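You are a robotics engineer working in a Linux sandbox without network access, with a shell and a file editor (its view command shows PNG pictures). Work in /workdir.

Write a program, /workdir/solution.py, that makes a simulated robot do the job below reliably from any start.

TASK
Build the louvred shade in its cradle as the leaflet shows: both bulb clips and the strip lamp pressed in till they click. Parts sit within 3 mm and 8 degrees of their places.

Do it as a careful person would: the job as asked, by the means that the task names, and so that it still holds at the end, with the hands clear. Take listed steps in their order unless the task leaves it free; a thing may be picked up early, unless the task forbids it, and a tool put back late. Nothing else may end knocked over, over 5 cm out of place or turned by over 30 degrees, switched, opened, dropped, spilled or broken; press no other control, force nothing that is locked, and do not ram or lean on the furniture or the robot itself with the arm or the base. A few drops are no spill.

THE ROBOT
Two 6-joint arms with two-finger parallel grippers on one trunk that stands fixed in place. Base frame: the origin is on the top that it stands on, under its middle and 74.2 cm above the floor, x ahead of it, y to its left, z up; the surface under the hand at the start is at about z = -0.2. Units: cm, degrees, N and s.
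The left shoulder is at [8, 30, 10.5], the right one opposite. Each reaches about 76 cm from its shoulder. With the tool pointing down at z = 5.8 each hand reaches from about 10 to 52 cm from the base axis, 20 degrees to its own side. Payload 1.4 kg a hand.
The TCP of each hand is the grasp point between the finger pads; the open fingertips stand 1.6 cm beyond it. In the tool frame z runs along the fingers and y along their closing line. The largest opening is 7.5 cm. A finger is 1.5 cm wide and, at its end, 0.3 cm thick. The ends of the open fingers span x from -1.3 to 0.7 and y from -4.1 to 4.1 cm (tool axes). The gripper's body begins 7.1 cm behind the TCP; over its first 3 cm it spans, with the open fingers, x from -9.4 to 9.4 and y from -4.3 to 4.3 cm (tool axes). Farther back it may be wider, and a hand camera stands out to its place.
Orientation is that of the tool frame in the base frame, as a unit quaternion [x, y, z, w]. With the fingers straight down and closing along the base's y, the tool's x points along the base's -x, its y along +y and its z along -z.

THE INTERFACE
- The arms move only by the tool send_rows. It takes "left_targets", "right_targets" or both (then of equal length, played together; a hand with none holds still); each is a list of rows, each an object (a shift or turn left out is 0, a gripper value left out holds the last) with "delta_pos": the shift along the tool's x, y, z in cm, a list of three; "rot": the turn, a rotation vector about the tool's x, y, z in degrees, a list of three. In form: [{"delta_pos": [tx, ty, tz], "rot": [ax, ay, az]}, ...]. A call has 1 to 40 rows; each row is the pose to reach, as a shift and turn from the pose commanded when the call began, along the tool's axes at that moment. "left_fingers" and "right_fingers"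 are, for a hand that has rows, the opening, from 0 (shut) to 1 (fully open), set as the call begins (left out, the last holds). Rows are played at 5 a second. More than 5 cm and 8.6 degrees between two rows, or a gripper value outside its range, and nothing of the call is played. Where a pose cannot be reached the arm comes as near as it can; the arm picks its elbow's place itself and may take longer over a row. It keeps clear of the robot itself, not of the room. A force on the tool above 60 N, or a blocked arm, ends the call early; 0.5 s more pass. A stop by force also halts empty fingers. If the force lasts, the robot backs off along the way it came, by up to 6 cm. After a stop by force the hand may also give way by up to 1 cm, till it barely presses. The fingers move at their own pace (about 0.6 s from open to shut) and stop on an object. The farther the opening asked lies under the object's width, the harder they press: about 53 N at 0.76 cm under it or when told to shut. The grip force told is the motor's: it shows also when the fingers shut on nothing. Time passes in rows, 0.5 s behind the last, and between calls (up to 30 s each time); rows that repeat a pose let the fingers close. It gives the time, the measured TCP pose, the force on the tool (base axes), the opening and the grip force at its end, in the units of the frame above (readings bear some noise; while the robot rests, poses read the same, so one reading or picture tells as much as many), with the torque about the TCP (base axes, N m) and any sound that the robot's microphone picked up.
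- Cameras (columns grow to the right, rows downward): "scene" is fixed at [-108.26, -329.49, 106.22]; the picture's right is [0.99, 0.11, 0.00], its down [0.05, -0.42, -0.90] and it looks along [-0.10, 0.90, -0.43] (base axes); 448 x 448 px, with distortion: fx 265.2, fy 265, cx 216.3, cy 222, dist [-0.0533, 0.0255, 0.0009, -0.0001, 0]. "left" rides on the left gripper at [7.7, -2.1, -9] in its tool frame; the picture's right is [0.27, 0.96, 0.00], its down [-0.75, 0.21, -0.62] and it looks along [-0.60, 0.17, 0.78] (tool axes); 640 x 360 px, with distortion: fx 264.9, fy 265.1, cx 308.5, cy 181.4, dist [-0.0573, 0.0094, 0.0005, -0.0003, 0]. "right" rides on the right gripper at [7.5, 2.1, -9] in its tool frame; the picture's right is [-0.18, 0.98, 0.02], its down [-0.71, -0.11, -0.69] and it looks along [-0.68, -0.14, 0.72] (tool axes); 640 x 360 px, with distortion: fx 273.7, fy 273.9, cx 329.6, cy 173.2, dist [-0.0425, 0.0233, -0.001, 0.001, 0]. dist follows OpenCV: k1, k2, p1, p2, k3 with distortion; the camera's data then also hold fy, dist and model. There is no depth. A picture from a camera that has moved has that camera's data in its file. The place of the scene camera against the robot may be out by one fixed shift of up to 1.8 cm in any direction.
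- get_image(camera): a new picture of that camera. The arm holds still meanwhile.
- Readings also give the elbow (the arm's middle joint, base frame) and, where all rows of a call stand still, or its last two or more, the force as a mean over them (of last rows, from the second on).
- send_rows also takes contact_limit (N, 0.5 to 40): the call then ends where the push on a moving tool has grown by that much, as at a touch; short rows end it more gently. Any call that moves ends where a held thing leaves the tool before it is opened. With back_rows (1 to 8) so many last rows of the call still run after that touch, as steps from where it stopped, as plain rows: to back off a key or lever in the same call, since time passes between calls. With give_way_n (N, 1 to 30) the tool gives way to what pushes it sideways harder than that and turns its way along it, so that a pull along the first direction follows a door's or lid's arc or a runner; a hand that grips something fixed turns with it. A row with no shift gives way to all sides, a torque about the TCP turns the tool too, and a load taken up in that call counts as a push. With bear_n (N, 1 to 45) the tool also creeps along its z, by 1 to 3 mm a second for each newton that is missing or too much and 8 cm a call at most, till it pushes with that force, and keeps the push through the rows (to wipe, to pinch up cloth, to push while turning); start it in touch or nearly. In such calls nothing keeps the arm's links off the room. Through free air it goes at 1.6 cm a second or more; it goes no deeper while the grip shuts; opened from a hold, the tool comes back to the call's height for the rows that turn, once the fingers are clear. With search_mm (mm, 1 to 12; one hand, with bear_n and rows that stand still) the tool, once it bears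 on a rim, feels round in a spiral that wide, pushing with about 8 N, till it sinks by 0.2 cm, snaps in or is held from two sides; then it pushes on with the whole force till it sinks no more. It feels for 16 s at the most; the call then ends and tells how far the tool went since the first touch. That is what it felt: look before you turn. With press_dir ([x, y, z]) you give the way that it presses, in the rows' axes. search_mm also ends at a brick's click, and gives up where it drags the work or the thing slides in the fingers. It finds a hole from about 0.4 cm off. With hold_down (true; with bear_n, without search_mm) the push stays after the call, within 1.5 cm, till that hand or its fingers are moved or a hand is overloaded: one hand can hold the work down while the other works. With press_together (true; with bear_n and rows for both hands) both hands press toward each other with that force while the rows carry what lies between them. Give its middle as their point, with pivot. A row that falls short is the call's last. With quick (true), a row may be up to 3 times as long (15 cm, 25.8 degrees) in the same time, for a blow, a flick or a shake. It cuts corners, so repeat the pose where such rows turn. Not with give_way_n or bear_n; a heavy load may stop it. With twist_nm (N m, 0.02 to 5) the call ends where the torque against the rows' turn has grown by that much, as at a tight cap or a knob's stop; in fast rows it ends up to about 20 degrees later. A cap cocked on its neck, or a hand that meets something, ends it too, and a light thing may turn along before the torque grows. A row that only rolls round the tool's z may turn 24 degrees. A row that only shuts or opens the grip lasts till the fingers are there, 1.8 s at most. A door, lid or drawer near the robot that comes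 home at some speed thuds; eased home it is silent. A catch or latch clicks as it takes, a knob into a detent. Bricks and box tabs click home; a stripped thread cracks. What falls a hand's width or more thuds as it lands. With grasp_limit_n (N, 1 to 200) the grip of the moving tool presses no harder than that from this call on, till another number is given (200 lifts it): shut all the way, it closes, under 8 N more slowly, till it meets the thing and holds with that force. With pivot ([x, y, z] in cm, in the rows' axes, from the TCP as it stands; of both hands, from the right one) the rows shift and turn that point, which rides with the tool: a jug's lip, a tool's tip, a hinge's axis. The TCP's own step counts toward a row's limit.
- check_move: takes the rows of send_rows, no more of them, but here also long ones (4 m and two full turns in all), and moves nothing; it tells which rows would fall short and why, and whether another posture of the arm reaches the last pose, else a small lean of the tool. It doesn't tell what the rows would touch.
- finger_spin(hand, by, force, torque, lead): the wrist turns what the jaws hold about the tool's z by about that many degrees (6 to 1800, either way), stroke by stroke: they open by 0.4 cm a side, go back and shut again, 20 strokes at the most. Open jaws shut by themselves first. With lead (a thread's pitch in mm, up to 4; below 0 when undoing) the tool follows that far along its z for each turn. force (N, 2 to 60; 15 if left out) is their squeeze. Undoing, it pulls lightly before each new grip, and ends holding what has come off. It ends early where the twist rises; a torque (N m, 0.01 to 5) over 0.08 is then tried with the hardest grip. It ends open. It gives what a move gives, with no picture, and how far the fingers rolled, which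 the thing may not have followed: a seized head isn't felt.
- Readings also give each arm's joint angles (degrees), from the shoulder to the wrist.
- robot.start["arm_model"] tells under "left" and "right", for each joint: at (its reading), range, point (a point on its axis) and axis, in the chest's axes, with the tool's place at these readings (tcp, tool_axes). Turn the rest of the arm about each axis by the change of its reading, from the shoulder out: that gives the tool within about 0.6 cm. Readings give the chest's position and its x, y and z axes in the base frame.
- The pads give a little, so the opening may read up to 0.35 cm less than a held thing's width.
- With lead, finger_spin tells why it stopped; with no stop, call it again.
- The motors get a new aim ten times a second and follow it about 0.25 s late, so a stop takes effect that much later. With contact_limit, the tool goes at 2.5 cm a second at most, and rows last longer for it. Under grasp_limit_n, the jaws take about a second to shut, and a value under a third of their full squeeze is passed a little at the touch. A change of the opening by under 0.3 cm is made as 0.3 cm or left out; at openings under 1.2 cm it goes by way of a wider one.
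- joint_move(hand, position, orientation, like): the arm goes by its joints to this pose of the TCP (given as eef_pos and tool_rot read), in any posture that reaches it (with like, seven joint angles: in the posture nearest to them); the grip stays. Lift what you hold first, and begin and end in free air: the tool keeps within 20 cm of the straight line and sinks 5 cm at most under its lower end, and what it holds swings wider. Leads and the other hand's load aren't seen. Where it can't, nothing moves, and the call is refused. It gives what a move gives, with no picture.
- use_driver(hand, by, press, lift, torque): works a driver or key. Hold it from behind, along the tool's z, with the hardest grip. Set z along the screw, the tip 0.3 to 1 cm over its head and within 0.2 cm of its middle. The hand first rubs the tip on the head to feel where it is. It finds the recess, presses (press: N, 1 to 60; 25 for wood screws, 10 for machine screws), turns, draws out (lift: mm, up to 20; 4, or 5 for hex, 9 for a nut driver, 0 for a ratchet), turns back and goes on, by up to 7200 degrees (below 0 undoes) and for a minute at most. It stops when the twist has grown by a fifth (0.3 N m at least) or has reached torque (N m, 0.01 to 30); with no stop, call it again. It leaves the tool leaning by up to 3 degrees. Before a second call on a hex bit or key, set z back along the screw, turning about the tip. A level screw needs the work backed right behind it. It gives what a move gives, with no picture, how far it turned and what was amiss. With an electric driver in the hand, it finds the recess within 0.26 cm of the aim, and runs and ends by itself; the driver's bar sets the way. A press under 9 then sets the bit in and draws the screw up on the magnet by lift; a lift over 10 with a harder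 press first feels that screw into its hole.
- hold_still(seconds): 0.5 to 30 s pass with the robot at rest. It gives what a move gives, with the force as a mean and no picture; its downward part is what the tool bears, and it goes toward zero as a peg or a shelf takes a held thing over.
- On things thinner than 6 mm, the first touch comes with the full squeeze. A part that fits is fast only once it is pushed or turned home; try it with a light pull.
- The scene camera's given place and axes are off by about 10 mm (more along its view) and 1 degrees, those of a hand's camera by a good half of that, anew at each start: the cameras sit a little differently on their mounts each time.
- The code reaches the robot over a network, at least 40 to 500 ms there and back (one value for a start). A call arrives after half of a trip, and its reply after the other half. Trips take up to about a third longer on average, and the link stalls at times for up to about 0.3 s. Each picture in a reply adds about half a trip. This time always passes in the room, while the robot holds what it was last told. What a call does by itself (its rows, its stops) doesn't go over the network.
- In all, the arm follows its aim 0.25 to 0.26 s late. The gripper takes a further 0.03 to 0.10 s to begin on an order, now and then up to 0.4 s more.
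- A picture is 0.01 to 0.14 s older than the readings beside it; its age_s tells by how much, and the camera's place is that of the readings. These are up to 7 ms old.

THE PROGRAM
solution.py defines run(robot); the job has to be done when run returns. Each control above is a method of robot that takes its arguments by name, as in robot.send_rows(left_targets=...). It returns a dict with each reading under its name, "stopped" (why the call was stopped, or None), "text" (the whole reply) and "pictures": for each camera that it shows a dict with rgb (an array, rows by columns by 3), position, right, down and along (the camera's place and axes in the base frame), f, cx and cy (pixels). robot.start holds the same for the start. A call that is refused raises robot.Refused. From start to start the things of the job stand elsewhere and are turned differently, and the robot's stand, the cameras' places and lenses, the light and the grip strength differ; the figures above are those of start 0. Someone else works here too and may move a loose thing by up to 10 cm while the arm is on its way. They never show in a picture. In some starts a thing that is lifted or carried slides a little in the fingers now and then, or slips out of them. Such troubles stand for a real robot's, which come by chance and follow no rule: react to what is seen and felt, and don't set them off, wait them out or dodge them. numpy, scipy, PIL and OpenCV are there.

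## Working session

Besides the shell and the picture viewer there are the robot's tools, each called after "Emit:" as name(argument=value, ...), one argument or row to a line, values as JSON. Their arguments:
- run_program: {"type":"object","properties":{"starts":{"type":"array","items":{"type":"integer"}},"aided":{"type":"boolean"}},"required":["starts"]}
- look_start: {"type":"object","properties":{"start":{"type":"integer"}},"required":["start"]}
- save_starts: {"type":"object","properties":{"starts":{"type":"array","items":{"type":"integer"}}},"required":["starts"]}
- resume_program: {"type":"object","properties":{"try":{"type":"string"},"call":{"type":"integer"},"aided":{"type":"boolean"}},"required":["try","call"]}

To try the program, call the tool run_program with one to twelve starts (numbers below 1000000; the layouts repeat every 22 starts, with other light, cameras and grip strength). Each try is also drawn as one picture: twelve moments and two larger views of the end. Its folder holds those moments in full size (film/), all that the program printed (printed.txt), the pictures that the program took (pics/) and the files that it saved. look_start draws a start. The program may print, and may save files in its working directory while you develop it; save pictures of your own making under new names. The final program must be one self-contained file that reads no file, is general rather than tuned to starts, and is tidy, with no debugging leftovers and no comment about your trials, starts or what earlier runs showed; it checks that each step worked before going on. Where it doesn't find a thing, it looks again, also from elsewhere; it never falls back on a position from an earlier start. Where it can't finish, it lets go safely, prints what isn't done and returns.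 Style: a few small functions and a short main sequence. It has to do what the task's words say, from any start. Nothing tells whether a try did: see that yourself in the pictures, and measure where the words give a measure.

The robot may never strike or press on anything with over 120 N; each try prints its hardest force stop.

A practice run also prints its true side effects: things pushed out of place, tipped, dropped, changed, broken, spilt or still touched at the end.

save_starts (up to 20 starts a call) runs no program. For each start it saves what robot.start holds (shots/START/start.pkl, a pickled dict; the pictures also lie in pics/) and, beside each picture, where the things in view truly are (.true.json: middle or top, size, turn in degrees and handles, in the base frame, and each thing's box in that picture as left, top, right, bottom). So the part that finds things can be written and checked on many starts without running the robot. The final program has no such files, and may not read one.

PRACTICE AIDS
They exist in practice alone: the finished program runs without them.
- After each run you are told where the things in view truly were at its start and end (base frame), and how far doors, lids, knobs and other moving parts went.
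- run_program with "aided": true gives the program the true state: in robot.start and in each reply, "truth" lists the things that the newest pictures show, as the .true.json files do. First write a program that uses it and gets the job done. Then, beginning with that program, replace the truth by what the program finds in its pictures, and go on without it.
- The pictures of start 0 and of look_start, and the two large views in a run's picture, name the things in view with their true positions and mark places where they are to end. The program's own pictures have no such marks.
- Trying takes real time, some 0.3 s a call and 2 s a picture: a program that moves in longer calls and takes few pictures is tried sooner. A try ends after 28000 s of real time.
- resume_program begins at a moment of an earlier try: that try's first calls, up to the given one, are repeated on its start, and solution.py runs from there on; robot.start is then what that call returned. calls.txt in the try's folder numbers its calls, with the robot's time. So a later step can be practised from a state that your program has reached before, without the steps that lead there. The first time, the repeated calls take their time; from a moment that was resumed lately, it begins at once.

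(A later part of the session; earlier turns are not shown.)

```bash
cd /workdir && cat src/i_find.py src/j_move.py
```

```text
# ---------------------------------------------------------------- finding things

DIRECTIONS, LEVEL = 12, 0.4
FOUND = 0.27    # the likeness from which a thing counts as seen
SEEN = 0.2    # the same, where it is expected
CERTAIN = 0.38    # and from which a search ends
# The doubt (shifts and turns) about a thing that lies flat, one that may not, and one that has fallen on others.
FLAT = np.array([0.4, 0.4, 0.01, 0.03, 0.03, 3])
LOOSE = np.array([0.4, 0.4, 0.15, 1.5, 1.5, 4])
TUMBLED = np.array([0.5, 0.5, 0.5, 6, 6, 4])
Edges = collections.namedtuple('Edges', 'rays ahead clear free lit')


def edges_of(world, view):
    """The picture's edges: rays to them and to a pixel along them, their clearness, and masks of what can be seen."""
    if not view.edges:
        gx, gy = (cv2.Sobel(view.colour, cv2.CV_16S, *d) for d in ((1, 0), (0, 1)))
        free = beside_hand(world, view, 5)
        v, u = np.nonzero(cv2.Canny(gx, gy, 16 * view.grain, 24 * view.grain, L2gradient=True) & free)
        slopes = np.stack([gx[v, u], gy[v, u]], -1) / 8
        slope = slopes[np.arange(len(u)), norm(slopes).argmax(1)]
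        uv = np.c_[u, v].astype(float)
        clear = norm(slope) ** 2 / (norm(slope) ** 2 + (3 * view.grain) ** 2)
        ahead = uv + unit(slope)[:, ::-1] * [1, -1]
        view.edges = Edges(view.rays(uv), view.rays(ahead), clear, free, free * view.light)
    return view.edges


class Chart:
    """The level edges that many views agree on, by height, direction and place above a patch of table."""

    def __init__(self, world, views, low, high, cell):
        self.low, self.cell, self.maps = np.array(low), cell, {}
        self.cells = tuple(np.ceil((np.array(high) - low) / cell).astype(int))
        self.cameras, columns = [], []
        for view in views:
            edges, C = edges_of(world, view), world.pose(view)
            a, b = edges.rays @ C[:3, :3].T, edges.ahead @ C[:3, :3].T
            steep = a[:, 2] < -0.35
            lean, run = -a[steep, :2] / a[steep, 2:], (a[:, :2] / a[:, 2:] - b[:, :2] / b[:, 2:])[steep]
            direction = np.round(np.arctan2(run[:, 1], run[:, 0]) * DIRECTIONS / np.pi) % DIRECTIONS
            weight = (edges.clear * a[:, 2] ** 2)[steep] * norm(run)
            columns.append(np.c_[np.tile(C[:3, 3], (len(lean), 1)), lean, direction, weight])
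            self.cameras.append((view, C))
        self.edges = np.vstack(columns).astype(np.float32)

    def cover(self, z):
        """How well each place at that height is seen."""
        coarse = np.array(self.cells) // 6 + 1
        xy = self.low + (np.moveaxis(np.indices(coarse), 0, -1) + 0.5) * self.cell * self.cells / coarse
        points, total = np.dstack([xy, np.full(coarse, z)]), 0
        for view, C in self.cameras:
            local = apply(inv(C), points)
            total += sample(view.edges.lit, view.pixels(local)) * view.shows(local) * ((C[2, 3] - z) / norm(local)) ** 2
        return cv2.resize(total.astype(np.float32), self.cells[::-1])

    def level(self, index):
        """For each direction, a map of the lines that run that way at one height."""
        if index not in self.maps:
            drop = self.edges[:, 2] - index * LEVEL
            at = np.round((self.edges[:, :2] + self.edges[:, 3:5] * drop[:, None] - self.low) / self.cell).astype(int)
            on = np.all((at >= 0) & (at < self.cells), 1)
            flat = np.ravel_multi_index((self.edges[on, 5].astype(int), *at[on].T), (DIRECTIONS, *self.cells))
            lines = np.bincount(flat, self.edges[on, 6] * drop[on] / self.cell, DIRECTIONS * np.prod(self.cells))
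            lines = lines.reshape(-1, *self.cells).astype(np.float32) / (self.cover(index * LEVEL) + 0.7)
            lines += 0.5 * (np.roll(lines, 1, 0) + np.roll(lines, -1, 0))
            ridges = [np.minimum(cv2.GaussianBlur(m, (0, 0), 0.8), 0.4) - cv2.GaussianBlur(m, (0, 0), 3) for m in lines]
            self.maps[index] = np.int8(np.clip(np.round(250 * np.array(ridges)), -127, 127))
        return self.maps[index]

    def scores(self, points, tangents):
        """How well edge points fit when shifted to each place."""
        at = np.round(points / [self.cell, self.cell, LEVEL]).astype(int)
        direction = np.round(np.arctan2(tangents[:, 1], tangents[:, 0]) * DIRECTIONS / np.pi).astype(int) % DIRECTIONS
        pad, (w, h) = abs(at[:, :2]).max(), self.cells
        total = np.zeros((w + 2 * pad, h + 2 * pad), np.int16)
        for (x, y, z), d in zip(at, direction):
            total[pad - x:pad - x + w, pad - y:pad - y + h] += self.level(z)[d]
        return total[pad:pad + w, pad:pad + h] / np.float32(90 * len(at))

    def search(self, shape, rests, scales):
        """The best fits of a shape that lies in one of the rests, as (pose, scale), best first."""
        best, which, tried = np.zeros(self.cells, np.float32), np.zeros(self.cells, int), []
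        for rest in rests:
            points, tangents = level_edges(shape, rest)
            if len(points) < 40:
                continue
            step = min(15, 130 * self.cell / norm(points[:, :2]).max())
            span = 180 if abs(rest[2, 2]) > 0.999 else 360
            for scale, yaw in itertools.product(scales, np.arange(0, span, step)):
                T = turn('z', yaw)
                score = self.scores(apply(T, points) * scale, apply(T, tangents))
                which[score > best] = len(tried)
                best = np.maximum(best, score)
                tried.append((T @ pose(rest[:3, 3] * scale, rest[:3, :3]), scale))
        peaks = np.argwhere((best == cv2.dilate(best, np.ones((7, 7)))) & (best > 0.04))
        peaks = peaks[np.argsort(-best[tuple(peaks.T)])[:400]]
        return [(shift(*(self.low + self.cell * peak)) @ tried[i][0], tried[i][1])
                for peak, i in zip(peaks, which[tuple(peaks.T)])]


def level_edges(shape, rest):
    """A sample of the level edge points of a lying shape, each as likely as it is to be seen from above."""
    seen = []
    for eye in apply(inv(rest), np.vstack([circle(0, 0, 33, 8, 3), circle(0, 0, 33, 20, 7)])):
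        i = shape.facing(eye)
        i = i[abs(shape.tangents[i] @ rest[2, :3]) < 0.45]
        seen.append(i[~shape.hides(eye, shape.points[i], -0.02)])
    i = np.sort(np.concatenate(seen))
    i = i[np.linspace(0, len(i) - 1, min(160, len(i) // 15)).astype(int)]
    return apply(rest, shape.points[i]), shape.tangents[i] @ rest[:3, :3].T


def perches(kind):
    """The tilted and raised poses in which a thing may come to lie on others."""
    for rest in kind.rests:
        steps = np.minimum(140 / np.ptp(apply(rest, kind.shape.corners), axis=0)[:2], 20)
        pitches, rolls = ([i * step for i in range(-3, 4) if abs(i * step) < 45] for step in steps)
        for pitch, roll, level in itertools.product(pitches, rolls, range(0, 18, 3)):
            yield shift(z=LEVEL * level) @ lying(kind.shape, turn('y', pitch) @ turn('x', roll) @ rest)


def unhidden(world, view, body, points):
    """Which of the body's points no other thing hides."""
    return world.in_sight(view, points, solids=[solid for solid in world.solids() if solid is not body])


def tint(world, views, body):
    """How warm (red against blue) the body's place looks, and how light its dull and its gleaming parts are."""
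    shape, colours = body.shape, [np.zeros((0, 3))]
    blend = np.random.default_rng(0).dirichlet(np.full(len(shape.solids[0]), 0.3), 25)
    points = apply(world.pose(body), blend @ shape.solids[0] * world.size(body))
    for view in views:
        seen = points[unhidden(world, view, body, points)]
        if len(seen):
            colours.append(sample(view.rgb, view.pixels(apply(inv(world.pose(view)), seen))) / view.grey)
    colours = np.vstack(colours)
    if len(colours) < 8:
        return 0, 0, 0
    warmth = (colours[:, 0] - colours[:, 2]) / (colours.sum(1) + 0.05)
    return np.median(warmth), *np.percentile(colours.mean(1), (25, 70))


def is_toppled(world, body):
    return body.kind in RACK_SLOTS and world.pose(body)[2, 2] < 0.9


def hides_its_gap(body, T):
    """Whether it is a clip that looks like a plain block from above, so that it may lie another way round than in T."""
    return body.kind is CLIP and max(abs(T[2, 0]), T[2, 2]) < 0.7


def clashes(world, body, doubt=0):
    """Whether the body lies inside another, well inside a keep-off zone, or where another of its kind is."""
    skin, middle = apply(world.sized_pose(body), body.shape.skin), world.middle(body)
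    for other in set(world.located()) - {body}:
        lined_up = abs(world.pose(other)[:, 0] @ world.pose(body)[:, 0]) > 0.9
        if other.shape is RACK.shape and body.kind in RACK_SLOTS and lined_up:
            continue    # the rack's shape leaves out its slots
        points = apply(np.linalg.inv(world.sized_pose(other)), middle[None] if other.kind is FEET else skin)
        if (other.shape.clearance(points, 0) + doubt < (-0.35 if len(other.shape.points) else -1.5)
                or other.kind is body.kind and norm(world.middle(other) - middle) + doubt < 0.9):
            return True
    return middle[0] < -6


def best_views(world, views, body, count):
    """The views that show most of the body, near by and well lit."""
    points, worth = apply(world.sized_pose(body), body.shape.skin[::len(body.shape.skin) // 20]), {}
    for view in views:
        local = apply(inv(world.pose(view)), points)
        light = sample(view.light, view.pixels(local))
        worth[view] = np.mean(unhidden(world, view, body, points) * light) ** 2 / norm(local).mean()
    return sorted((view for view in views if worth[view]), key=worth.get)[-count:]


def has_its_colour(world, views, body):
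    kind, (warmth, dull, gleam) = body.kind, tint(world, views, body)
    return kind.warmth[0] < warmth < kind.warmth[1] and gleam > kind.lightness[0] and dull < kind.lightness[1]


def likeness(world, views, body):
    """The support of the body's edges; nothing if its colour is wrong or it lies inside something."""
    if not has_its_colour(world, views, body) or clashes(world, body):
        return 0
    support, *ends = world.supports(views, body)
    if body.shape.radius < 4:
        return support * min(0.4 + 0.15 * len(views), 1)
    # Any straight edge suits a long thing's side, so its ends count more; and any corner suits a plate's one end.
    return (support + 2 * (min(ends) if is_toppled(world, body) else np.mean(ends))) / 3


def choose(world, body, views, guesses, spread, least, tries=8):
    """Fits the body from each plausible guess (pose, scale). Keeps the best and gives its likeness, if over least."""
    start, results = world.save(), []
    for T, scale in guesses:
        world.restore(start)
        body.size = scale if body.size else None
        world.put(body, None, T, spread)
        near = not clashes(world, body, spread[2]) and best_views(world, views, body, 7)
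        if near and has_its_colour(world, near, body):
            world.fit(near, [body])
            results.append((likeness(world, near, body), world.save()))
            if sum(1 if score else 0.3 for score, _ in results) >= tries:
                break
    score, state = max(results, key=lambda r: r[0], default=(0, start))
    log_found(world, body, score, least, state)
    world.restore(state if score > least else start)
    return score * (score > least)


def laid_flat(world, body, T):
    """The pose in which the body would come to rest on the table from the pose T."""
    rest = max(body.kind.rests, key=lambda R: R[2, :3] @ T[2, :3])
    x, y, _ = apply(T, body.shape.middle * world.size(body))
    return shift(x, y) @ turn('z', untwist(T @ inv(rest))[5]) @ scaled(rest, world.size(body))


def lies_flat(world, body):
    off = untwist(inv(laid_flat(world, body, world.pose(body))) @ world.pose(body))
    return body.kind is not LAMP and norm(off[:3]) < 0.35 and np.radians(norm(off[3:])) * body.shape.radius < 0.5


def is_hidden(world, view, body):
    return unhidden(world, view, body, apply(world.sized_pose(body), body.shape.skin)).mean() < 0.9 / body.shape.radius


def slides(body):
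    """Shifts along the body's length, which only its ends give away."""
    return [pose(d * body.shape.axis) for d in (-0.8, 0.8, -1.6, 1.6, -2.4, 2.4) if body.shape.radius > 4]


def track(world, views, body, spreads, frame=None, beside=()):
    """Refits a body and those beside it to fresh views. Tells whether the body is seen.

    It is taken to have moved, by the small or the large spread or along its length, only if that fits clearly better.
    """
    start, results, (small, large) = world.save(), [], spreads
    showing = [view for view in views if not is_hidden(world, view, body)] or views[:1]
    guesses = [(0, np.eye(4), 0 * small, FINE), (0.04, np.eye(4), small, FINE), (0.08, np.eye(4), large, COARSE)]
    for doubt, slide, spread, blurs in guesses + [(0.1, slide, large, COARSE[1:]) for slide in slides(body)]:
        if len(results) >= len(guesses) and max(score for score, _ in results) > CERTAIN + 0.05:
            break
        world.restore(start)
        world.move(body, slide)
        world.loosen(body, spread, frame)
        world.fit(views, [body, *beside] if results or body.parent not in SIDES else beside, blurs)
        support = np.mean([world.support([view], body) for view in showing])
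        for view in views:
            world.adopt(view)
        results.append((support - doubt, world.save()))
    score, state = max(results, key=lambda r: r[0])
    world.restore(state if score > SEEN else results[0][1] if beside else start)
    log_view(world, views, body, beside, [r[0] for r in results], start)
    return score > SEEN


# ---------------------------------------------------------------- moving about without touching anything

ELBOW_ROOM = 1.5
Route = collections.namedtuple('Route', 'vias lack')


def bulk(arm, path, gap):
    """The solids of the hand, the lower arm and what is held, each with its poses along a path of joint angles."""
    world = arm.world
    links = world.base(arm.side) @ np.array([arm.chain.links(q) for q in path])
    tools = links[:, 5] @ pose(TOOL)
    solids = [(shape, tools @ shift(y=direction * gap / 2)) for direction, shape in HAND.items()]
    solids += [(CAMERA, tools @ world.mount(arm.side)), (WRIST_MOTOR, links[:, 3]), (LOWER_ARM, links[:, 2])]
    if arm.held:
        solids.append((arm.held.shape, tools @ inv(arm.tool) @ world.sized_pose(arm.held)))
    return solids


class Space:
    """The obstacles around one arm: the table, the things but for one, and the other arm."""

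    def __init__(self, arm, but=None, alone=False):
        self.arm, world = arm, arm.world
        self.obstacles = [(b.shape, np.linalg.inv(world.sized_pose(b)))
                          for b in world.located() if b is not but and b.parent not in SIDES]
        if not alone:
            self.obstacles.append((IDLE_ARM, turn('z', arm.rest[0]) @ pose(-arm.chain.base * [1, -1, 1])))
        if arm.other.post:
            self.obstacles += [(shape, np.linalg.inv(poses[0])) for shape, poses in bulk(arm.other, *arm.other.post)
                               if not (but and shape is but.shape)]

    def around(self, shape, poses, reach):
        return np.min([apart(shape, back @ poses, other, reach) for other, back in self.obstacles], 0)

    def clearances(self, path, gap, reach=ELBOW_ROOM):
        """The free room, up to reach, around each solid of the hand (rows) at each point of the path."""
        return np.array([np.minimum(self.around(shape, poses, reach), apply_each(poses, shape.corners)[..., 2].min(1))
                         for shape, poses in bulk(self.arm, path, gap)])

    def route(self, goal, gap):
        """Joint angles to pass through to goal, with as much room on the way as at its ends.

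        It tries ever higher arcs, then random detours, then changes to the best of these.
        """
        start, random, best = self.arm.q, np.random.default_rng(len(self.arm.snags)), None
        ends = self.clearances([start, goal], gap)
        for trial in range(400):
            vias = np.linspace(start, goal, 3) - np.eye(1, 6, 1) * min(7 * trial, 28) if trial < 60 else best.vias
            if trial > 4:
                sizes = min(trial / 15, 1.5) if trial < 60 else random.choice([0, 0.3, 1], (3, 1))
                vias = vias + random.normal(size=(3, 6)) * [15, 10, 12, 12, 8, 40] * sizes
                vias = np.clip(vias, LOWEST + 5, np.minimum(HIGHEST - 5, 155))
            vias[:, 1] = np.maximum(vias[:, 1], -40)
            corners = [start, *vias, goal]
            path = np.vstack([along(a, b, 4) for a, b in zip(corners, corners[1:])])
            need = np.min([ends[:, [i]] + norm(path - q) / 30 for i, q in enumerate((start, goal))], 0)
            lack = np.maximum(np.minimum(need, ELBOW_ROOM) - self.clearances(path, gap), 0)
            if lack.max() < 0.3 + min(trial, 60) / 100:
                log('route', trial, lack.max()) if trial > 4 else 0
                return [*vias, goal] if trial else [goal]
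            if not best or np.sum(lack ** 4) < np.sum(best.lack ** 4):
                best = Route(vias, lack)
        log('route', trial, best.lack.max())
        if best.lack.max() > 1.3:
            self.arm.snags.append(self.arm.chain.tool(goal))
            raise Trouble('there is no free way')
        return [*best.vias, goal]


def travel(arm, goal, gap=None):
    """Moves the arm to the joint angles goal. The fingers open to gap on the way, but shut only there."""
    opens = gap is not None and gap > arm.gap + 0.1
    if abs(goal - arm.q).max() > 1 or opens:
        arm.follow(Space(arm).route(goal, gap if opens else arm.gap), gap=gap if opens else None)
    if gap is not None and gap < arm.gap - 0.25:
        arm.grip(gap)


def park(arm):
    if abs(arm.q - arm.rest).max() > 5 and not arm.post:
        travel(arm, arm.rest, None if arm.held else 0)


def sightings(view, mask, cameras, points):
    """How well a camera like that of the view sees each point (columns) through a mask from each pose (rows)."""
    local = apply_each(np.linalg.inv(cameras), points)
    free = sample(mask, view.pixels(local)) * view.shows(local)
    return free * (cameras[:, 2, 3:] / norm(local)) ** 2 * np.minimum(1, 28 / norm(local))


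def scan(arms, points, views, most):
    """Adds views until the points have been seen several times."""
    world, views, random = arms[0].world, list(views), np.random.default_rng(int(arms[0].reply['clock']))
    choices, worth = [], []
    for arm in arms:
        pool = random.uniform([-95, -28, 60, 35, -40, -105], [95, 40, 130, 82, 40, 105], (1200, 6))
        tools = world.base(arm.side) @ np.array([arm.chain.tool(q) for q in pool])
        high = tools[:, 2, 3] > 12
        choices += [(arm, q) for q in pool[high]]
        worth.append(sightings(arm.model, arm.model.edges.free, tools[high] @ world.mount(arm.side), points))
    worth, chosen, spaces = np.vstack(worth), [], {arm: Space(arm) for arm in arms}
    seen = sum(sightings(view, edges_of(world, view).lit, world.pose(view)[None], points)[0] for view in views)
    while len(chosen) < most and (gain := (worth * np.exp(-seen)).mean(1)).max() > 0.015:
        i = gain.argmax()
        arm, q = choices[i]
        if spaces[arm].clearances([q], 0, 3).min() > 2.5:
            chosen.append(choices[i])
            seen = seen + worth[i]
        worth[i] = 0
    log('scan', len(chosen), np.percentile(seen, [0, 10, 50]))
    for arm, q in sorted(chosen, key=lambda c: (c[0].side, c[1][5])):
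        with contextlib.suppress(Trouble):
            park(arm.other)
            travel(arm, q, 0)
            views.append(arm.look())
    return views
```

```bash
cd /workdir && cat src/g_arm.py src/b_shapes.py; cat dev/ed.py; cat dev/t49.py; cat dev/t50.py
```

```text
# ---------------------------------------------------------------- driving the soft joints

# Why joints trail their aims: the friction and the bias of each (degrees), friction per unit of torque,
# the share of the arm's weight that the motors misjudge, and the load in the hand (N).
LAG_MEAN = np.r_[0.4, 0.25, 0.3, 0.7, 0.68, 0.8, [0] * 6, 0.195, -0.045, 0]
LAG_SPREAD = np.r_[[0.12] * 6, [0.1] * 6, 0.04, 0.03, 0]
LAG_DRIFT = np.r_[[0.01] * 6, [0.025] * 6, 0, 0, 0]
FULL_GAP = 7.5
PARK = (-10, -25, 120, 78, 0, 0)


def approach(T, distance=4.):
    """The tool pose, above and behind T in the plane between the pads, from which the hand looks and goes in."""
    return T @ shift(T[2, 0] * distance / 2, 0, (T[2, 2] - 1) * distance / 2)


def rigid(position, axes):
    return pose(position, Rotation.from_matrix(np.transpose(axes)).as_matrix())


class Arm:
    """Moves one arm through true joint angles, aiming ahead by what friction, load and misreading take."""

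    def __init__(self, robot, world, side):
        self.robot, self.world, self.side, self.chain = robot, world, side, world.chains[side]
        self.aim = self.chain.read(robot.start)
        self.lag, self.lag_doubt = LAG_MEAN.copy(), np.diag(LAG_SPREAD ** 2)
        self.white, self.clicks, self.other, self.model, self.rest = 1, 0, None, None, self.mirror(PARK)
        self.snags, self.barred = [], []    # tool poses where things went wrong, and aims that the robot declined
        self.post = None
        self.take_in(robot.start)
        picture = robot.start['pictures'][side]
        camera = rigid(picture['position'], [picture[axis] for axis in ('right', 'down', 'along')])
        world.mounts[side] = inv(self.chain.tool(self.aim)) @ camera

    def take_in(self, reply):
        """Notes the readings and sounds of a reply."""
        self.reply, self.reading, self.gap = reply, self.chain.read(reply), reply[self.side + '_finger_gap']
        if reply.get('stopped'):
            self.aim = self.reading
        self.squeeze = reply[self.side + '_grip_force']
        self.torque = self.chain.weight(self.reading) - STIFFNESS * (self.aim - self.reading)
        self.clicks += len(re.findall('snap|click', ' '.join(re.findall('heard:.*', reply['text']))))
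        self.world.note({**self.world.postures, self.side: (self.reading, self.torque, self.gap)})

    @property
    def q(self):
        return self.reading + self.world.misreading(self.side, self.torque)

    @property
    def tool(self):
        return self.world.pose(self.side)

    @property
    def held(self):
        return next((body for body in self.world.bodies if body.parent == self.side), None)

    @contextlib.contextmanager
    def waiting(self, q, gap):
        """While this lasts, the arm is not parked but stands in the other's way, with these joint angles."""
        self.post = [q], gap
        try:
            yield
        finally:
            self.post = None

    def mirror(self, q):
        """The right arm's joint angles q, for this arm."""
        return np.array(q, float) * [self.chain.sign, 1, 1, 1, self.chain.sign, self.chain.sign]

    def solve(self, T):
        """Joint angles for tool poses, and the degrees that they keep off the limits; below 0 where the tool leans."""
        error = self.world.misreading(self.side, 0)
        q, lean = self.chain.solve(inv(self.world.base(self.side)) @ T, error)
        room = np.minimum(q - error - LOWEST, HIGHEST + error - q).min(-1)
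        barred = np.any([room < -1] + [abs(q - error - aim).max(-1) < 7 for aim in self.barred], 0)
        return q, np.where(barred, -99, np.where(lean > 0, -lean, np.maximum(room, 0)))

    def trailing(self, q, way, push=0):
        """How far each joint (rows) trails its aim per unit of each cause, when it slides in the sense `way`."""
        weight = self.chain.weight(q)
        lever = np.degrees(self.chain.screws(q, self.chain.tool(q)[:3, 3])[2]) / 100
        torques = np.c_[way * abs(weight + (push - self.lag[-1]) * lever), weight, lever]
        return np.c_[np.diag(way), np.eye(6), torques / STIFFNESS[:, None]]

    def aim_for(self, q, way, push=0):
        """What to command so that the joints slide to q in the sense `way`, bearing down with push (N)."""
        causes = self.trailing(q, way, push)
        lead = causes @ self.lag - causes[:, -1] * push
        aim = q - self.world.misreading(self.side, STIFFNESS * (causes[:, -2] - lead)) + lead
        return np.clip(aim, LOWEST - 1.5, HIGHEST + 1.5)

    def learn(self, way):
        """Improves the causes of the lag from where the joints have come to rest."""
        causes = self.trailing(self.q, way)
        miss = self.aim - self.reading - causes @ self.lag
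        noise = np.where(abs(way) == 1, 0.12 ** 2 + miss ** 2 / 4, 1e6)
        gain = np.linalg.solve(causes @ self.lag_doubt @ causes.T + np.diag(noise), causes @ self.lag_doubt).T
        self.lag = self.lag + gain @ miss
        self.lag_doubt = self.lag_doubt - gain @ causes @ self.lag_doubt + np.diag(LAG_DRIFT ** 2)

    def expect_load(self, newtons):
        self.lag[-1], self.lag_doubt[-1], self.lag_doubt[:, -1] = newtons, 0, 0
        self.lag_doubt[-1, -1] = newtons

    def follow(self, path, push=0, gap=None, free=True):
        """Passes through the joint angles of path, eases to a halt and bears down with push."""
        path, way, aims = [self.q, *path], np.zeros(6), []
        while abs(path[-1] - path[-2]).max() > 1.5:
            step = path[-1] - path[-2]
            path.insert(-1, path[-1] - step * min(0.35, 7 / abs(step).max()))
        for last, q in zip(path, path[1:]):
            way = np.clip(way + (q - last) / 0.06, -1, 1)
            aims += [self.aim_for(at, way) for at in ([q] if aims else [last, q])]
        self.play(aims + [self.aim_for(q, way, push)] * 2, gap)
        if free:
            self.learn(way)

    def glide(self, *poses, **how):
        """Moves the tool along straight lines through the poses, slowing down towards each."""
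        line = [self.tool]
        for T in poses:
            start, move = line[-1], untwist(inv(line[-1]) @ T)
            shares = np.sin(np.linspace(0, np.pi / 2, int(norm(move[:3]) + norm(move[3:]) / 5) + 3)[1:])
            line += [start @ twist(move * share) for share in shares]
        path, room = self.solve(np.array(line[1:]))
        if room[-1] < -20:
            raise Trouble('the place is out of reach')
        self.follow(path, **how)

    def nudge(self, step):
        """Turns some joints a little and slackens them again. Friction keeps the others exactly where they are."""
        way = np.sign(step)
        slack = self.aim_for(self.q, way) - self.aim_for(self.q, 0 * way) - 0.1 * way
        self.play([self.aim + slack + share * step for share in (0, 0.5, 0.8, 1, 1, 1)] + [self.aim + step])

    def relax(self):
        self.follow([self.q], free=False)

    def grip(self, gap):
        self.play([self.aim] * 4, gap)

    def release(self, by):
        """Opens the fingers by that much and draws them back. Where they spread against walls, they ease off first."""
        self.expect_load(0)
        wide = min(self.gap + by, FULL_GAP - 0.1)
        for _ in range(4):
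            with contextlib.suppress(Trouble):
                self.relax()
                self.grip(wide)
                if self.gap < wide - 0.12:
                    self.grip(self.gap - 0.3)
            if self.squeeze < 1:
                break
            with contextlib.suppress(Trouble):
                self.glide(shift(z=0.25) @ self.tool, free=False)
        self.back_off()

    def back_off(self):
        away = approach(self.tool)
        for _ in range(3):
            with contextlib.suppress(Trouble):
                return self.glide(away, free=False)

    def play(self, aims, gap=None):
        """Sends the aims as rows. It is trouble if the robot stops the call."""
        steps = [self.aim]
        for aim in aims:
            count = int(np.abs(aim - steps[-1]).max() / 7) + 1
            while not self.fits_rows(np.linspace(steps[-1], aim, count + 1)):
                count += 1 + count // 4
            steps += list(np.linspace(steps[-1], aim, count + 1)[1:])
        fingers = {} if gap is None else {self.side + '_fingers': float(np.clip(gap / FULL_GAP, 0, 1))}
        for i in range(1, len(steps), 40):
            back = inv(self.chain.tool(self.aim))
            moves = [untwist(back @ self.chain.tool(q)).tolist() for q in steps[i:i + 40]]
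            rows = [{'delta_pos': move[:3], 'rot': move[3:]} for move in moves]
            reply = self.robot.send_rows(**{self.side + '_targets': rows}, **fingers)
            self.aim = steps[i:i + 40][-1]
            self.take_in(reply)
            if reply['stopped']:
                self.other.take_in(reply)
                raise Trouble(reply['stopped'])
            if 'out of reach' in reply['text']:
                self.settle()
                if abs(self.aim - steps[-1]).max() > 3:
                    self.barred.append(steps[-1])
                    raise Trouble('the arm fell short')

    def fits_rows(self, aims):
        poses = [self.chain.tool(q) for q in aims]
        moves = [inv(a) @ b for a, b in zip(poses, poses[1:])]
        return all(norm(T[:3, 3]) < 4.5 and np.trace(T) > 2 + 2 * np.cos(np.radians(8.2)) for T in moves)

    def settle(self):
        """Rows are relative to the last command, so this gives the arm a known one: where it stands.

        Too close to the robot's body that is refused, and the hand has to move up and away first.
        """
        for ahead in range(4):
            self.aim = np.clip(self.reading, LOWEST, HIGHEST)
            T = self.chain.tool(self.aim)
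            with contextlib.suppress(self.robot.Refused):
                return self.take_in(self.robot.joint_move(
                    hand=self.side, position=T[:3, 3].tolist(), like=self.reply[self.side + '_joint angles'],
                    orientation=Rotation.from_matrix(T[:3, :3]).as_quat().tolist()))
            rows = [{'delta_pos': ([ahead, 0, 2.5] @ T[:3, :3]).tolist()}] * 3
            self.take_in(self.robot.send_rows(**{self.side + '_targets': rows}))

    def look(self):
        picture = self.robot.get_image(camera=self.side)['pictures'][self.side]
        return View(self.side, picture, self.world.postures, self.white)


# ---------------------------------------------------------------- solid models

def hull(vertices):
    """Face planes of a convex solid, and its edges as (start, end, normal, normal)."""
    h = ConvexHull(vertices)
    planes = h.equations[np.unique(h.equations.round(4) + 0., axis=0, return_index=True)[1]]
    edges = []
    for i, k in itertools.product(range(len(h.simplices)), range(3)):
        j = h.neighbors[i, k]
        if i < j and h.equations[i, :3] @ h.equations[j, :3] < 0.995:
            a, b = np.delete(h.simplices[i], k)
            edges.append((h.points[a], h.points[b], h.equations[i, :3], h.equations[j, :3]))
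    return planes, edges


def along(a, b, step):
    n = max(1, round(norm(b - a) / step))
    return a + (b - a) * ((np.arange(n) + 0.5) / n)[:, None]


class Shape:
    """A union of convex solids, with points strung along the edges that a camera can see.

    rings are flat outlines on upward faces; plain solids hide and obstruct but show no edges.
    """

    def __init__(self, solids, rings=(), plain=(), step=0.15):
        self.solids = [np.array(s, float) for s in (*solids, *plain)]
        hulls = [hull(s) for s in self.solids]
        self.planes = np.vstack([p for p, _ in hulls]).astype(np.float32)
        self.first = np.cumsum([0] + [len(p) for p, _ in hulls[:-1]])
        self.corners = np.vstack(self.solids)
        self.low, self.high = self.corners.min(0), self.corners.max(0)
        self.middle, self.radius, self.step = (self.low + self.high) / 2, norm(self.high - self.low) / 2, step
        self.bounds, self.axis = box(*zip(self.low, self.high)), np.eye(3)[np.argmax(self.high - self.low)]
        rows, skin = [np.zeros((0, 12))], [self.corners]
        for i, (_, edges) in enumerate(hulls):
            for a, b, n1, n2 in edges:
                skin.append(along(a, b, max(0.6, norm(b - a) / 35)))
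                if i < len(solids):
                    p = along(a, b, step)
                    p = p[np.delete(self.distances(p), i, 1).min(1, initial=1) > 0.02]
                    rows.append(np.c_[p, np.tile(np.r_[unit(b - a), n1, n2], (len(p), 1))])
        for ring in rings:
            tangent = unit(np.roll(ring, 1, 0) - np.roll(ring, -1, 0))
            rows.append(np.c_[ring, tangent, np.tile([0, 0, 1, 0, 0, 0], (len(ring), 1))])
        self.points, self.tangents, self.n1, self.n2 = np.split(np.vstack(rows), 4, 1)
        self.sharp = np.sum(self.n1 * self.n2, 1) < 0.6
        skin = np.vstack(skin)
        self.skin = skin[np.unique(np.round(skin / 0.4), axis=0, return_index=True)[1]]

    def heights(self, points):
        return points.astype(np.float32) @ self.planes[:, :3].T + self.planes[:, 3]

    def distances(self, points):
        """How far each point lies outside each solid (negative: inside)."""
        return np.maximum.reduceat(self.heights(points), self.first, axis=1)

    def clearance(self, points, reach):
        near = points[np.all((points > self.low - reach) & (points < self.high + reach), 1)]
        return min(reach, self.distances(near).min()) if len(near) else reach

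    def beyond(self, clouds):
        """For each cloud of points, a distance that it keeps at the least."""
        return np.maximum.reduceat(self.heights(clouds).min(1), self.first, axis=1).min(1)

    def hides(self, eye, points, margin):
        """Which of the points lie behind the shape, grown by margin, as seen from eye."""
        ends = (np.array([self.low - 0.2, self.high + 0.2]) - eye)[:, None] / (points - eye + 1e-9)
        hit = np.maximum(ends.min(0).max(1), 0) < np.minimum(ends.max(0).min(1), 1)
        if hit.any():
            a, b = self.heights(eye[None]) - margin, self.heights(points[hit]) - margin
            t = a / (a - b + np.float32(1e-12))
            enter = np.maximum.reduceat(np.where(a >= b, t, 0), self.first, axis=1)
            leave = np.minimum.reduceat(np.where(a < b, t, 1), self.first, axis=1)
            hit[hit] = (enter < leave).any(1)
        return hit

    def facing(self, eye):
        """Indices of the edge points on outlines and on sharp edges turned towards eye."""
        f1, f2 = (np.sum((eye - self.points) * n, 1) > 0 for n in (self.n1, self.n2))
        return np.nonzero((f1 != f2) | (f1 & self.sharp))[0]


def apart(a, poses, b, reach):
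    """Distances, up to reach, of shape a at each of the poses from shape b."""
    gaps, middles = np.full(len(poses), float(reach)), apply_each(poses, a.middle[None])[:, 0]
    near = np.nonzero(norm(middles - np.clip(middles, b.low, b.high)) < 1.1 * a.radius + reach)[0]
    if len(near):
        for i in near[b.beyond(apply_each(poses[near], a.bounds)) < reach]:
            gaps[i] = min(b.clearance(apply(poses[i], a.skin), reach),
                          a.clearance(apply(np.linalg.inv(poses[i]), b.skin), reach))
    return gaps


def box(xs, ys, zs):
    return np.array(list(itertools.product(xs, ys, zs)), float)


def slab(xs, outline):
    """An outline in the y-z plane, extruded along x."""
    return np.array([(x, y, z) for x in xs for y, z in outline], float)


def circle(x, y, z, r, n=12):
    a = np.arange(n) * 2 * np.pi / n
    return np.c_[x + r * np.cos(a), y + r * np.sin(a), np.full(n, z)]


def column(x, y, r, height):
    return np.vstack([circle(x, y, z, r) for z in (0, height)])


def rod(*sections):
    """A round solid along x, from (x, radius) pairs."""
    return np.vstack([circle(0, 0, x, r, 20)[:, ::-1] for x, r in sections])


def mirrored(axes, *solids):
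    signs = itertools.product(*[(1, -1) if a in axes else (1,) for a in 'xyz'])
    return [s * sign for sign in signs for s in solids]


def lying(shape, T):
    """The shape turned by T, with its middle over the origin and its lowest point on the table."""
    return shift(*-apply(T, shape.middle)[:2], -apply(T, shape.corners)[:, 2].min()) @ T


import re,glob
def path(f): return glob.glob(f'/workdir/src/{f}_*.py')[0] if len(f)==1 else f
def sub(f,a,b,n=1):
    f=path(f); s=open(f).read(); assert a in s,(f,a); open(f,'w').write(s.replace(a,b,n))
def redef(f,name,new):
    """replace the def/class called name by new"""
    f=path(f); L=open(f).read().split('\n'); I=[i for i,l in enumerate(L) if re.match(rf'\s*(def|class) {name}\b',l)]; assert len(I)==1,(name,I); i=I[0]
    ind=len(L[i])-len(L[i].lstrip()); j=i+1
    while j<len(L) and (not L[j].strip() or len(L[j])-len(L[j].lstrip())>ind): j+=1
    if new:
        while not L[j-1].strip(): j-=1
    L[i:j]=new.strip('\n').split('\n') if new else []; open(f,'w').write('\n'.join(L))
exec(open('/workdir/dev/core.py').read())
log=lambda *a:print(*a); log_found=lambda *a:0
np.set_printoptions(precision=2,suppress=True,linewidth=170)
R,b,views,th=survey_of('037_start172'); W=b.world; lamp=b.parts[4]
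W2,v,l2,_=R.look([n for n in R.looks if n>340][0]); T=W2.pose(l2); print(untwist(T))
ch=b.chart(views,b.area,CRADLE); G=ch.search(lamp.shape,LAMP.rests,[W.scale])
for i,(g,s) in enumerate(G):
    if norm(g[:2,3]-T[:2,3])<6 and abs(g[:,0]@T[:,0])>.97: print(i,untwist(g))
W.put(lamp,None,T,LOOSE); near=best_views(W,views,lamp,7); print(tint(W,near,lamp),clashes(W,lamp)); W.fit(near,[lamp]); print(W.supports(near,lamp),tint(W,near,lamp),clashes(W,lamp),untwist(W.pose(lamp)))
print([tint(W,[x],lamp) for x in near])
montage([tile(crop_to(W,x,[lamp],overlay(W,x,[lamp],2),2)) for x in near],'/workdir/pics/m.png',4,1,[x.n for x in near],flip=False)
exec(open('/workdir/dev/core.py').read())
out={}
for r in sorted(glob.glob('/workdir/runs/0[123]*_start*')):
    try: b=Run(os.path.basename(r)).ck(0); W=b.world; l=b.parts[4]; T=W.pose(l)
    except Exception: continue
    out[int(r.split('start')[-1])]=(round(float(T[2,3]/W.scale),1),round(float(abs(np.degrees(np.arcsin(T[2,0])))),1))
print(sorted(out.values())); print([(R[2,3].round(1),np.degrees(np.arcsin(R[2,0])).round(1)) for R in LAMP.rests])
```

```bash
cd /workdir && cat dev/core.py | head -120; cat dev/build.py; cat dev/x_drop.py; ls runs | tail -30
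```

```text
import sys,pickle,time,glob,os,json; sys.path.insert(0,'/workdir/dev')
os.environ.setdefault('OPENBLAS_NUM_THREADS','1')
from show import *
for f in sorted(glob.glob('/workdir/src/*.py'))+['/workdir/dev/rec.py']: exec(compile(open(f).read(),f,'exec'))
DEV={}; Arm.post=None; Plan.__new__.__defaults__=(None,)
def stream(f):
    f=open(f,'rb'); L=[]
    while True:
        try: L.append(pickle.load(f))
        except Exception: return L
def readlog(run): return stream(f'{run}/log.pkl')
def getpic(run,L,n,side):
    p=dict(L[n][2]['pictures'][side]); k=sum(side in e[2]['pictures'] for e in L[n+1:]); fs=sorted(glob.glob(f'{run}/pics/*_{side}.png'),key=lambda f:int(os.path.basename(f).split('_')[0])); p['rgb']=cv2.imread(fs[-1-k])[...,::-1].copy(); return p
class Run:
    def __init__(s,name):
        s.d=glob.glob(f'/workdir/runs/{name}*')[0] if not os.path.isdir(f'/workdir/runs/{name}') else f'/workdir/runs/{name}'; s.L=readlog(s.d); s.looks=dict(stream(s.d+'/looks.pkl'))
        m=__import__('re').search(r"'call': (\d+)",open(s.d+'/solution.py').read()); s.n0=int(m[1]) if m else 0
    def pic(s,n):
        side=list(s.L[n-s.n0][2]['pictures'])[0]; return getpic(s.d,s.L,n-s.n0,side)
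    def look(s,n):
        W,side,pic,po,body,beside=loads(s.looks[n]); return W,View(side,s.pic(n),po),body,list(beside)
    def ck(s,i): return loads(open(glob.glob(f'{s.d}/ck{i}_*.pkl')[0],'rb').read())
def survey_of(name):
    R=Run(name); b=R.ck(0); views=[]
    for n,side,po,wob in pickle.load(open(R.d+'/survey.pkl','rb')):
        v=View(side,R.pic(n),po,b.arms[SIDES.index(side)].white); v.wobble=wob; v.n=n; views.append(v)
    th=[]
    for e in R.L[:n+1]:
        for t in e[2].get('truth') or []:
            if not any(t['name']==o['name'] and norm(np.array(t['centre'])-o['centre'])<.6 for o in th): th.append(t)
    return R,b,views,th
def crop_to(W,v,things,im,z,pad=25):
    uv=np.vstack([v.pixels(apply(inv(W.pose(v))@W.sized_pose(t),t.shape.corners)) for t in things]); lo=np.clip(uv.min(0)-pad,0,v.size-20)*z; hi=np.clip(uv.max(0)+pad,20,v.size)*z
    return im[int(lo[1]):int(hi[1]),int(lo[0]):int(hi[0])]
def at_look(name,n):
    """(run, bench, fitting) as they were after the look n"""
    R=Run(name); i=max(int(f.split('/ck')[1].split('_')[0]) for f in glob.glob(R.d+'/ck*') if int(f.split('_')[-1][:-4])<n); b=R.ck(i)
    W,v,body,_=R.look(n); w=b.world; mp=dict(zip(W.bodies,w.bodies)); x,P,st=W.save(); w.restore((x,P,[(mp.get(p,p),h,s) for p,h,s in st])); w.note(W.postures)
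    for a in b.arms: a.reading,a.torque,a.gap=W.postures[a.side]
    f=Fitting(b,b.parts[i],SEATS[i]); a=b.arms[SIDES.index(v.side)]; f.plan=Plan(0,a,min(f.part.kind.grips,key=lambda g:abs(g.width*w.scale-a.gap))._replace(width=a.gap),None,4,None); f.view=v
    return R,b,f
def views_between(R,b,a,z):
    """all views taken between two calls, with postures rebuilt from the control log"""
    C=stream(R.d+'/ctl.pkl'); out=[]
    for n in range(a,z+1):
        if R.L[n][0]!='get_image': continue
        po={}
        for arm in b.arms:
            c=[c for c in C if c['side']==arm.side and c['n']<n][-1]
            po[arm.side]=(c['r'],c['w']-STIFFNESS*(c['aims'][-1]-c['r']),R.L[c['n']][2][arm.side+'_finger_gap'])
        side=R.L[n][1]['camera']; v=View(side,R.pic(n),po,b.arms[SIDES.index(side)].white); v.n=n; out.append(v)
    return out
def tile(im,w=380,h=300):
    s=min(w/im.shape[1],h/im.shape[0]); im=cv2.resize(im,None,fx=s,fy=s,interpolation=cv2.INTER_AREA); c=np.zeros((h,w,3),np.uint8); c[:im.shape[0],:im.shape[1]]=im[:h,:w]; return c
class Replay:
    """a robot that gives the recorded replies"""
    class Refused(Exception): pass
    def __init__(s,name): s.d='/workdir/runs/'+name; s.L=readlog(s.d); s.n=0; s.start=s.reply(0)
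    def reply(s,n):
        r=dict(s.L[n][2])
        if s.L[n][0] in('start','get_image'): r['pictures']={k:getpic(s.d,s.L,n,k) for k in r['pictures'] if k in SIDES}
        return r
    def __getattr__(s,name):
        if name.startswith('__'): raise AttributeError(name)
        def call(**kw):
            s.n+=1; assert s.L[s.n][0]==name,(s.n,name,s.L[s.n][0]); return s.reply(s.n)
        return call
def first_views(name):
    Arm.look,Arm.play=_look,_play
    b=Bench(Replay(name)); return b,b.look_round()
"""build.py final | dev [k=v ...] [ck=runs/xxx:i]"""
import sys,glob,re,base64,os
os.chdir('/workdir')
src=''.join(open(f).read() for f in sorted(glob.glob('src/*.py')))
if sys.argv[1]=='final':
    src=''.join(l for l in src.splitlines(True) if not re.match(r'\s*log(_\w+)?[( ]',l))
else:
    DEV={}; extra=''
    for a in sys.argv[2:]:
        k,v=a.split('=')
        if k=='ck':
            r,i=v.split(':'); f=glob.glob(f'runs/{r}/ck{i}_*.pkl')[0]
            DEV.update({'from':int(i),'call':int(f.split('_')[-1][:-4]),'state':base64.b64encode(open(f,'rb').read()).decode()}); print('resume',r,DEV['call'])
        elif k=='x': extra+='\n'+open(v).read()
        else: DEV[k]=eval(v)
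    src="import os; os.environ['OPENBLAS_NUM_THREADS']='1'\n"+src+open('dev/rec.py').read()+f'DEV = {DEV!r}\n'+extra
compile(src,'solution.py','exec'); open('solution.py','w').write(src)
_play0, _DROPS, _RND = Arm.play, {}, None
def _playdrop(a, aims, gap=None):
    global _RND
    _RND = _RND or np.random.default_rng(int(abs(a.robot.start['left_eef_pos'][0]) * 1000 + a.robot.start['pictures']['left']['f'] * 100))
    p = a.held
    if p is not None and p.kind.name in DEV['drop'] and gap is None:
        k = _DROPS.setdefault(p, _RND.choice(3, p=DEV.get('odds', [0.3, 0.7, 0]))); _DROPS[p] -= 1
        if k == 0:
            path = np.vstack([along(x, y, 1) for x, y in zip([a.aim, *aims], aims)]); share = _RND.uniform(0.05, 0.4) if len(path) > 25 else _RND.uniform(0.6, 1); m = max(int(share * len(path)), 1)
            _play0(a, list(path[:m][::-1][::5][::-1])); _play0(a, [a.aim] * 3, a.gap + 0.7); log('DROP', p.kind.name, k, share, a.tool[:3, 3])
            a.other.take_in(a.reply); log('  lies', [(t['centre'], t['yaw'], t['tilt']) for t in REC.truth if p.kind.name in t['name'] and norm(np.array(t['centre'][:2]) - a.tool[:2, 3]) < 12])
            raise Trouble('dropped on purpose')
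    _play0(a, aims, gap)
Arm.play = _playdrop

_fr, _lt = Fitting.run, log_trouble
def log_trouble(t):
    _lt(t); DEV['left'] = DEV.get('left', 5) - 1
    if DEV['left'] < 0: raise KeyError('enough')
def _goon(f, *a_):
    DEV['left'] = DEV.get('each', 5)
    try: _fr(f, *a_)
    except KeyError:
        log('GIVEN UP')
        if f.part.parent in SIDES: raise
Fitting.run = _goon
033_start125
033_start131
033_start134
033_start136
033_start73
034_start154
034_start155
034_start156
034_start157
034_start158
034_start159
034_start160
034_start161
034_start162
034_start163
034_start164
036_start154
036_start161
036_start163
037_start165
037_start166
037_start167
037_start168
037_start169
037_start170
037_start171
037_start172
037_start173
037_start174
037_start175
```

```bash
cd /workdir && dev/l 037_start166 105 150 'lined|peck' 70 | cut -c1-220; cat dev/v.py | head -30
```

```text
105   view reflector [.52 .48 .44]
105 seen =
107   view reflector [.43 .40 .36]
109 grip [.10 .06 -.07 .1 .2 .6] 4.96 5.15
110 load .73
111   view reflector [.30 .38 .36] .26
111 in hand [-.03 -.04 -.06 .3 -.1 -.4]
114   view reflector [.44 .40 .36] [.42 .38 .47] [.48 .52 .39]
114 in hand = [-.01 .45 6.88 .4 .6 .5] T(29.34 -9.23 -.17 y33 t0)
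115   TEXT stopped in row 10 (right hand): the held thing left the tool; the commanded pose is now the measured one
115 TROUBLE stopped in row 10 (right hand): the held thing left the tool; the commanded pose is now the measured one
118 scan 7 [2.23 2.65 3.79]
135 find reflector .14 .38 [38.61 -5.00 4.08]
135 find reflector .52 .38 [36.71 -7.56 3.08]
135 plan 0 left 47.94 47.94 7.15 [37.84 -7.02 2.30 .2 0 87.9] cpu 113
138   view reflector [.51 .49 .36]
138 seen [.05 -.01 .04 -.1 -.2 -.1]
140   view reflector [.54 .50 .47]
143 grip [-.05 -.15 -.29 .6 0 .2] 5.28 5.15
144 load .95
145   view reflector [.22 .22 .18] .10
145 in hand [.04 -.01 .03 -.3 -.2 .5]
148   view reflector [.06 .06 .01] 0 [.13 .56 .06] [0 .53 .15]
148 in hand = [-.82 -.30 5.78 .2 1.2 -.4] T(.66 -.93 .86 y0 t31)
"""v.py run n n n ... [z=1] [cols=3] [raw=1] [crop=x,y,w,h]"""
exec(open('/workdir/dev/core.py').read())
o=dict(z=1,cols=3,raw=0,crop=None); ims=[]; lab=[]
for a in sys.argv[1:]:
    if '=' in a: o[a.split('=')[0]]=eval(a.split('=')[1])
for a in sys.argv[1:]:
    if '=' in a: continue
    if '_' in a: R=Run(a); continue
    n=int(a); z=o['z']
    if n in R.looks and not o['raw']:
        W,v,b,bs=R.look(n); im=overlay(W,v,[b]+bs,z)
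    else: im=cv2.resize(bright(R.pic(n)['rgb']),None,fx=z,fy=z,interpolation=cv2.INTER_CUBIC if z>1 else cv2.INTER_AREA)
    im=im[::-1,::-1]
    if o['crop']: x,y,w,h=[int(c*z) for c in o['crop']]; im=im[y:y+h,x:x+w]
    ims.append(im); lab.append(n)
montage(ims,'/workdir/pics/m.png',o['cols'],1,lab,flip=False)
```

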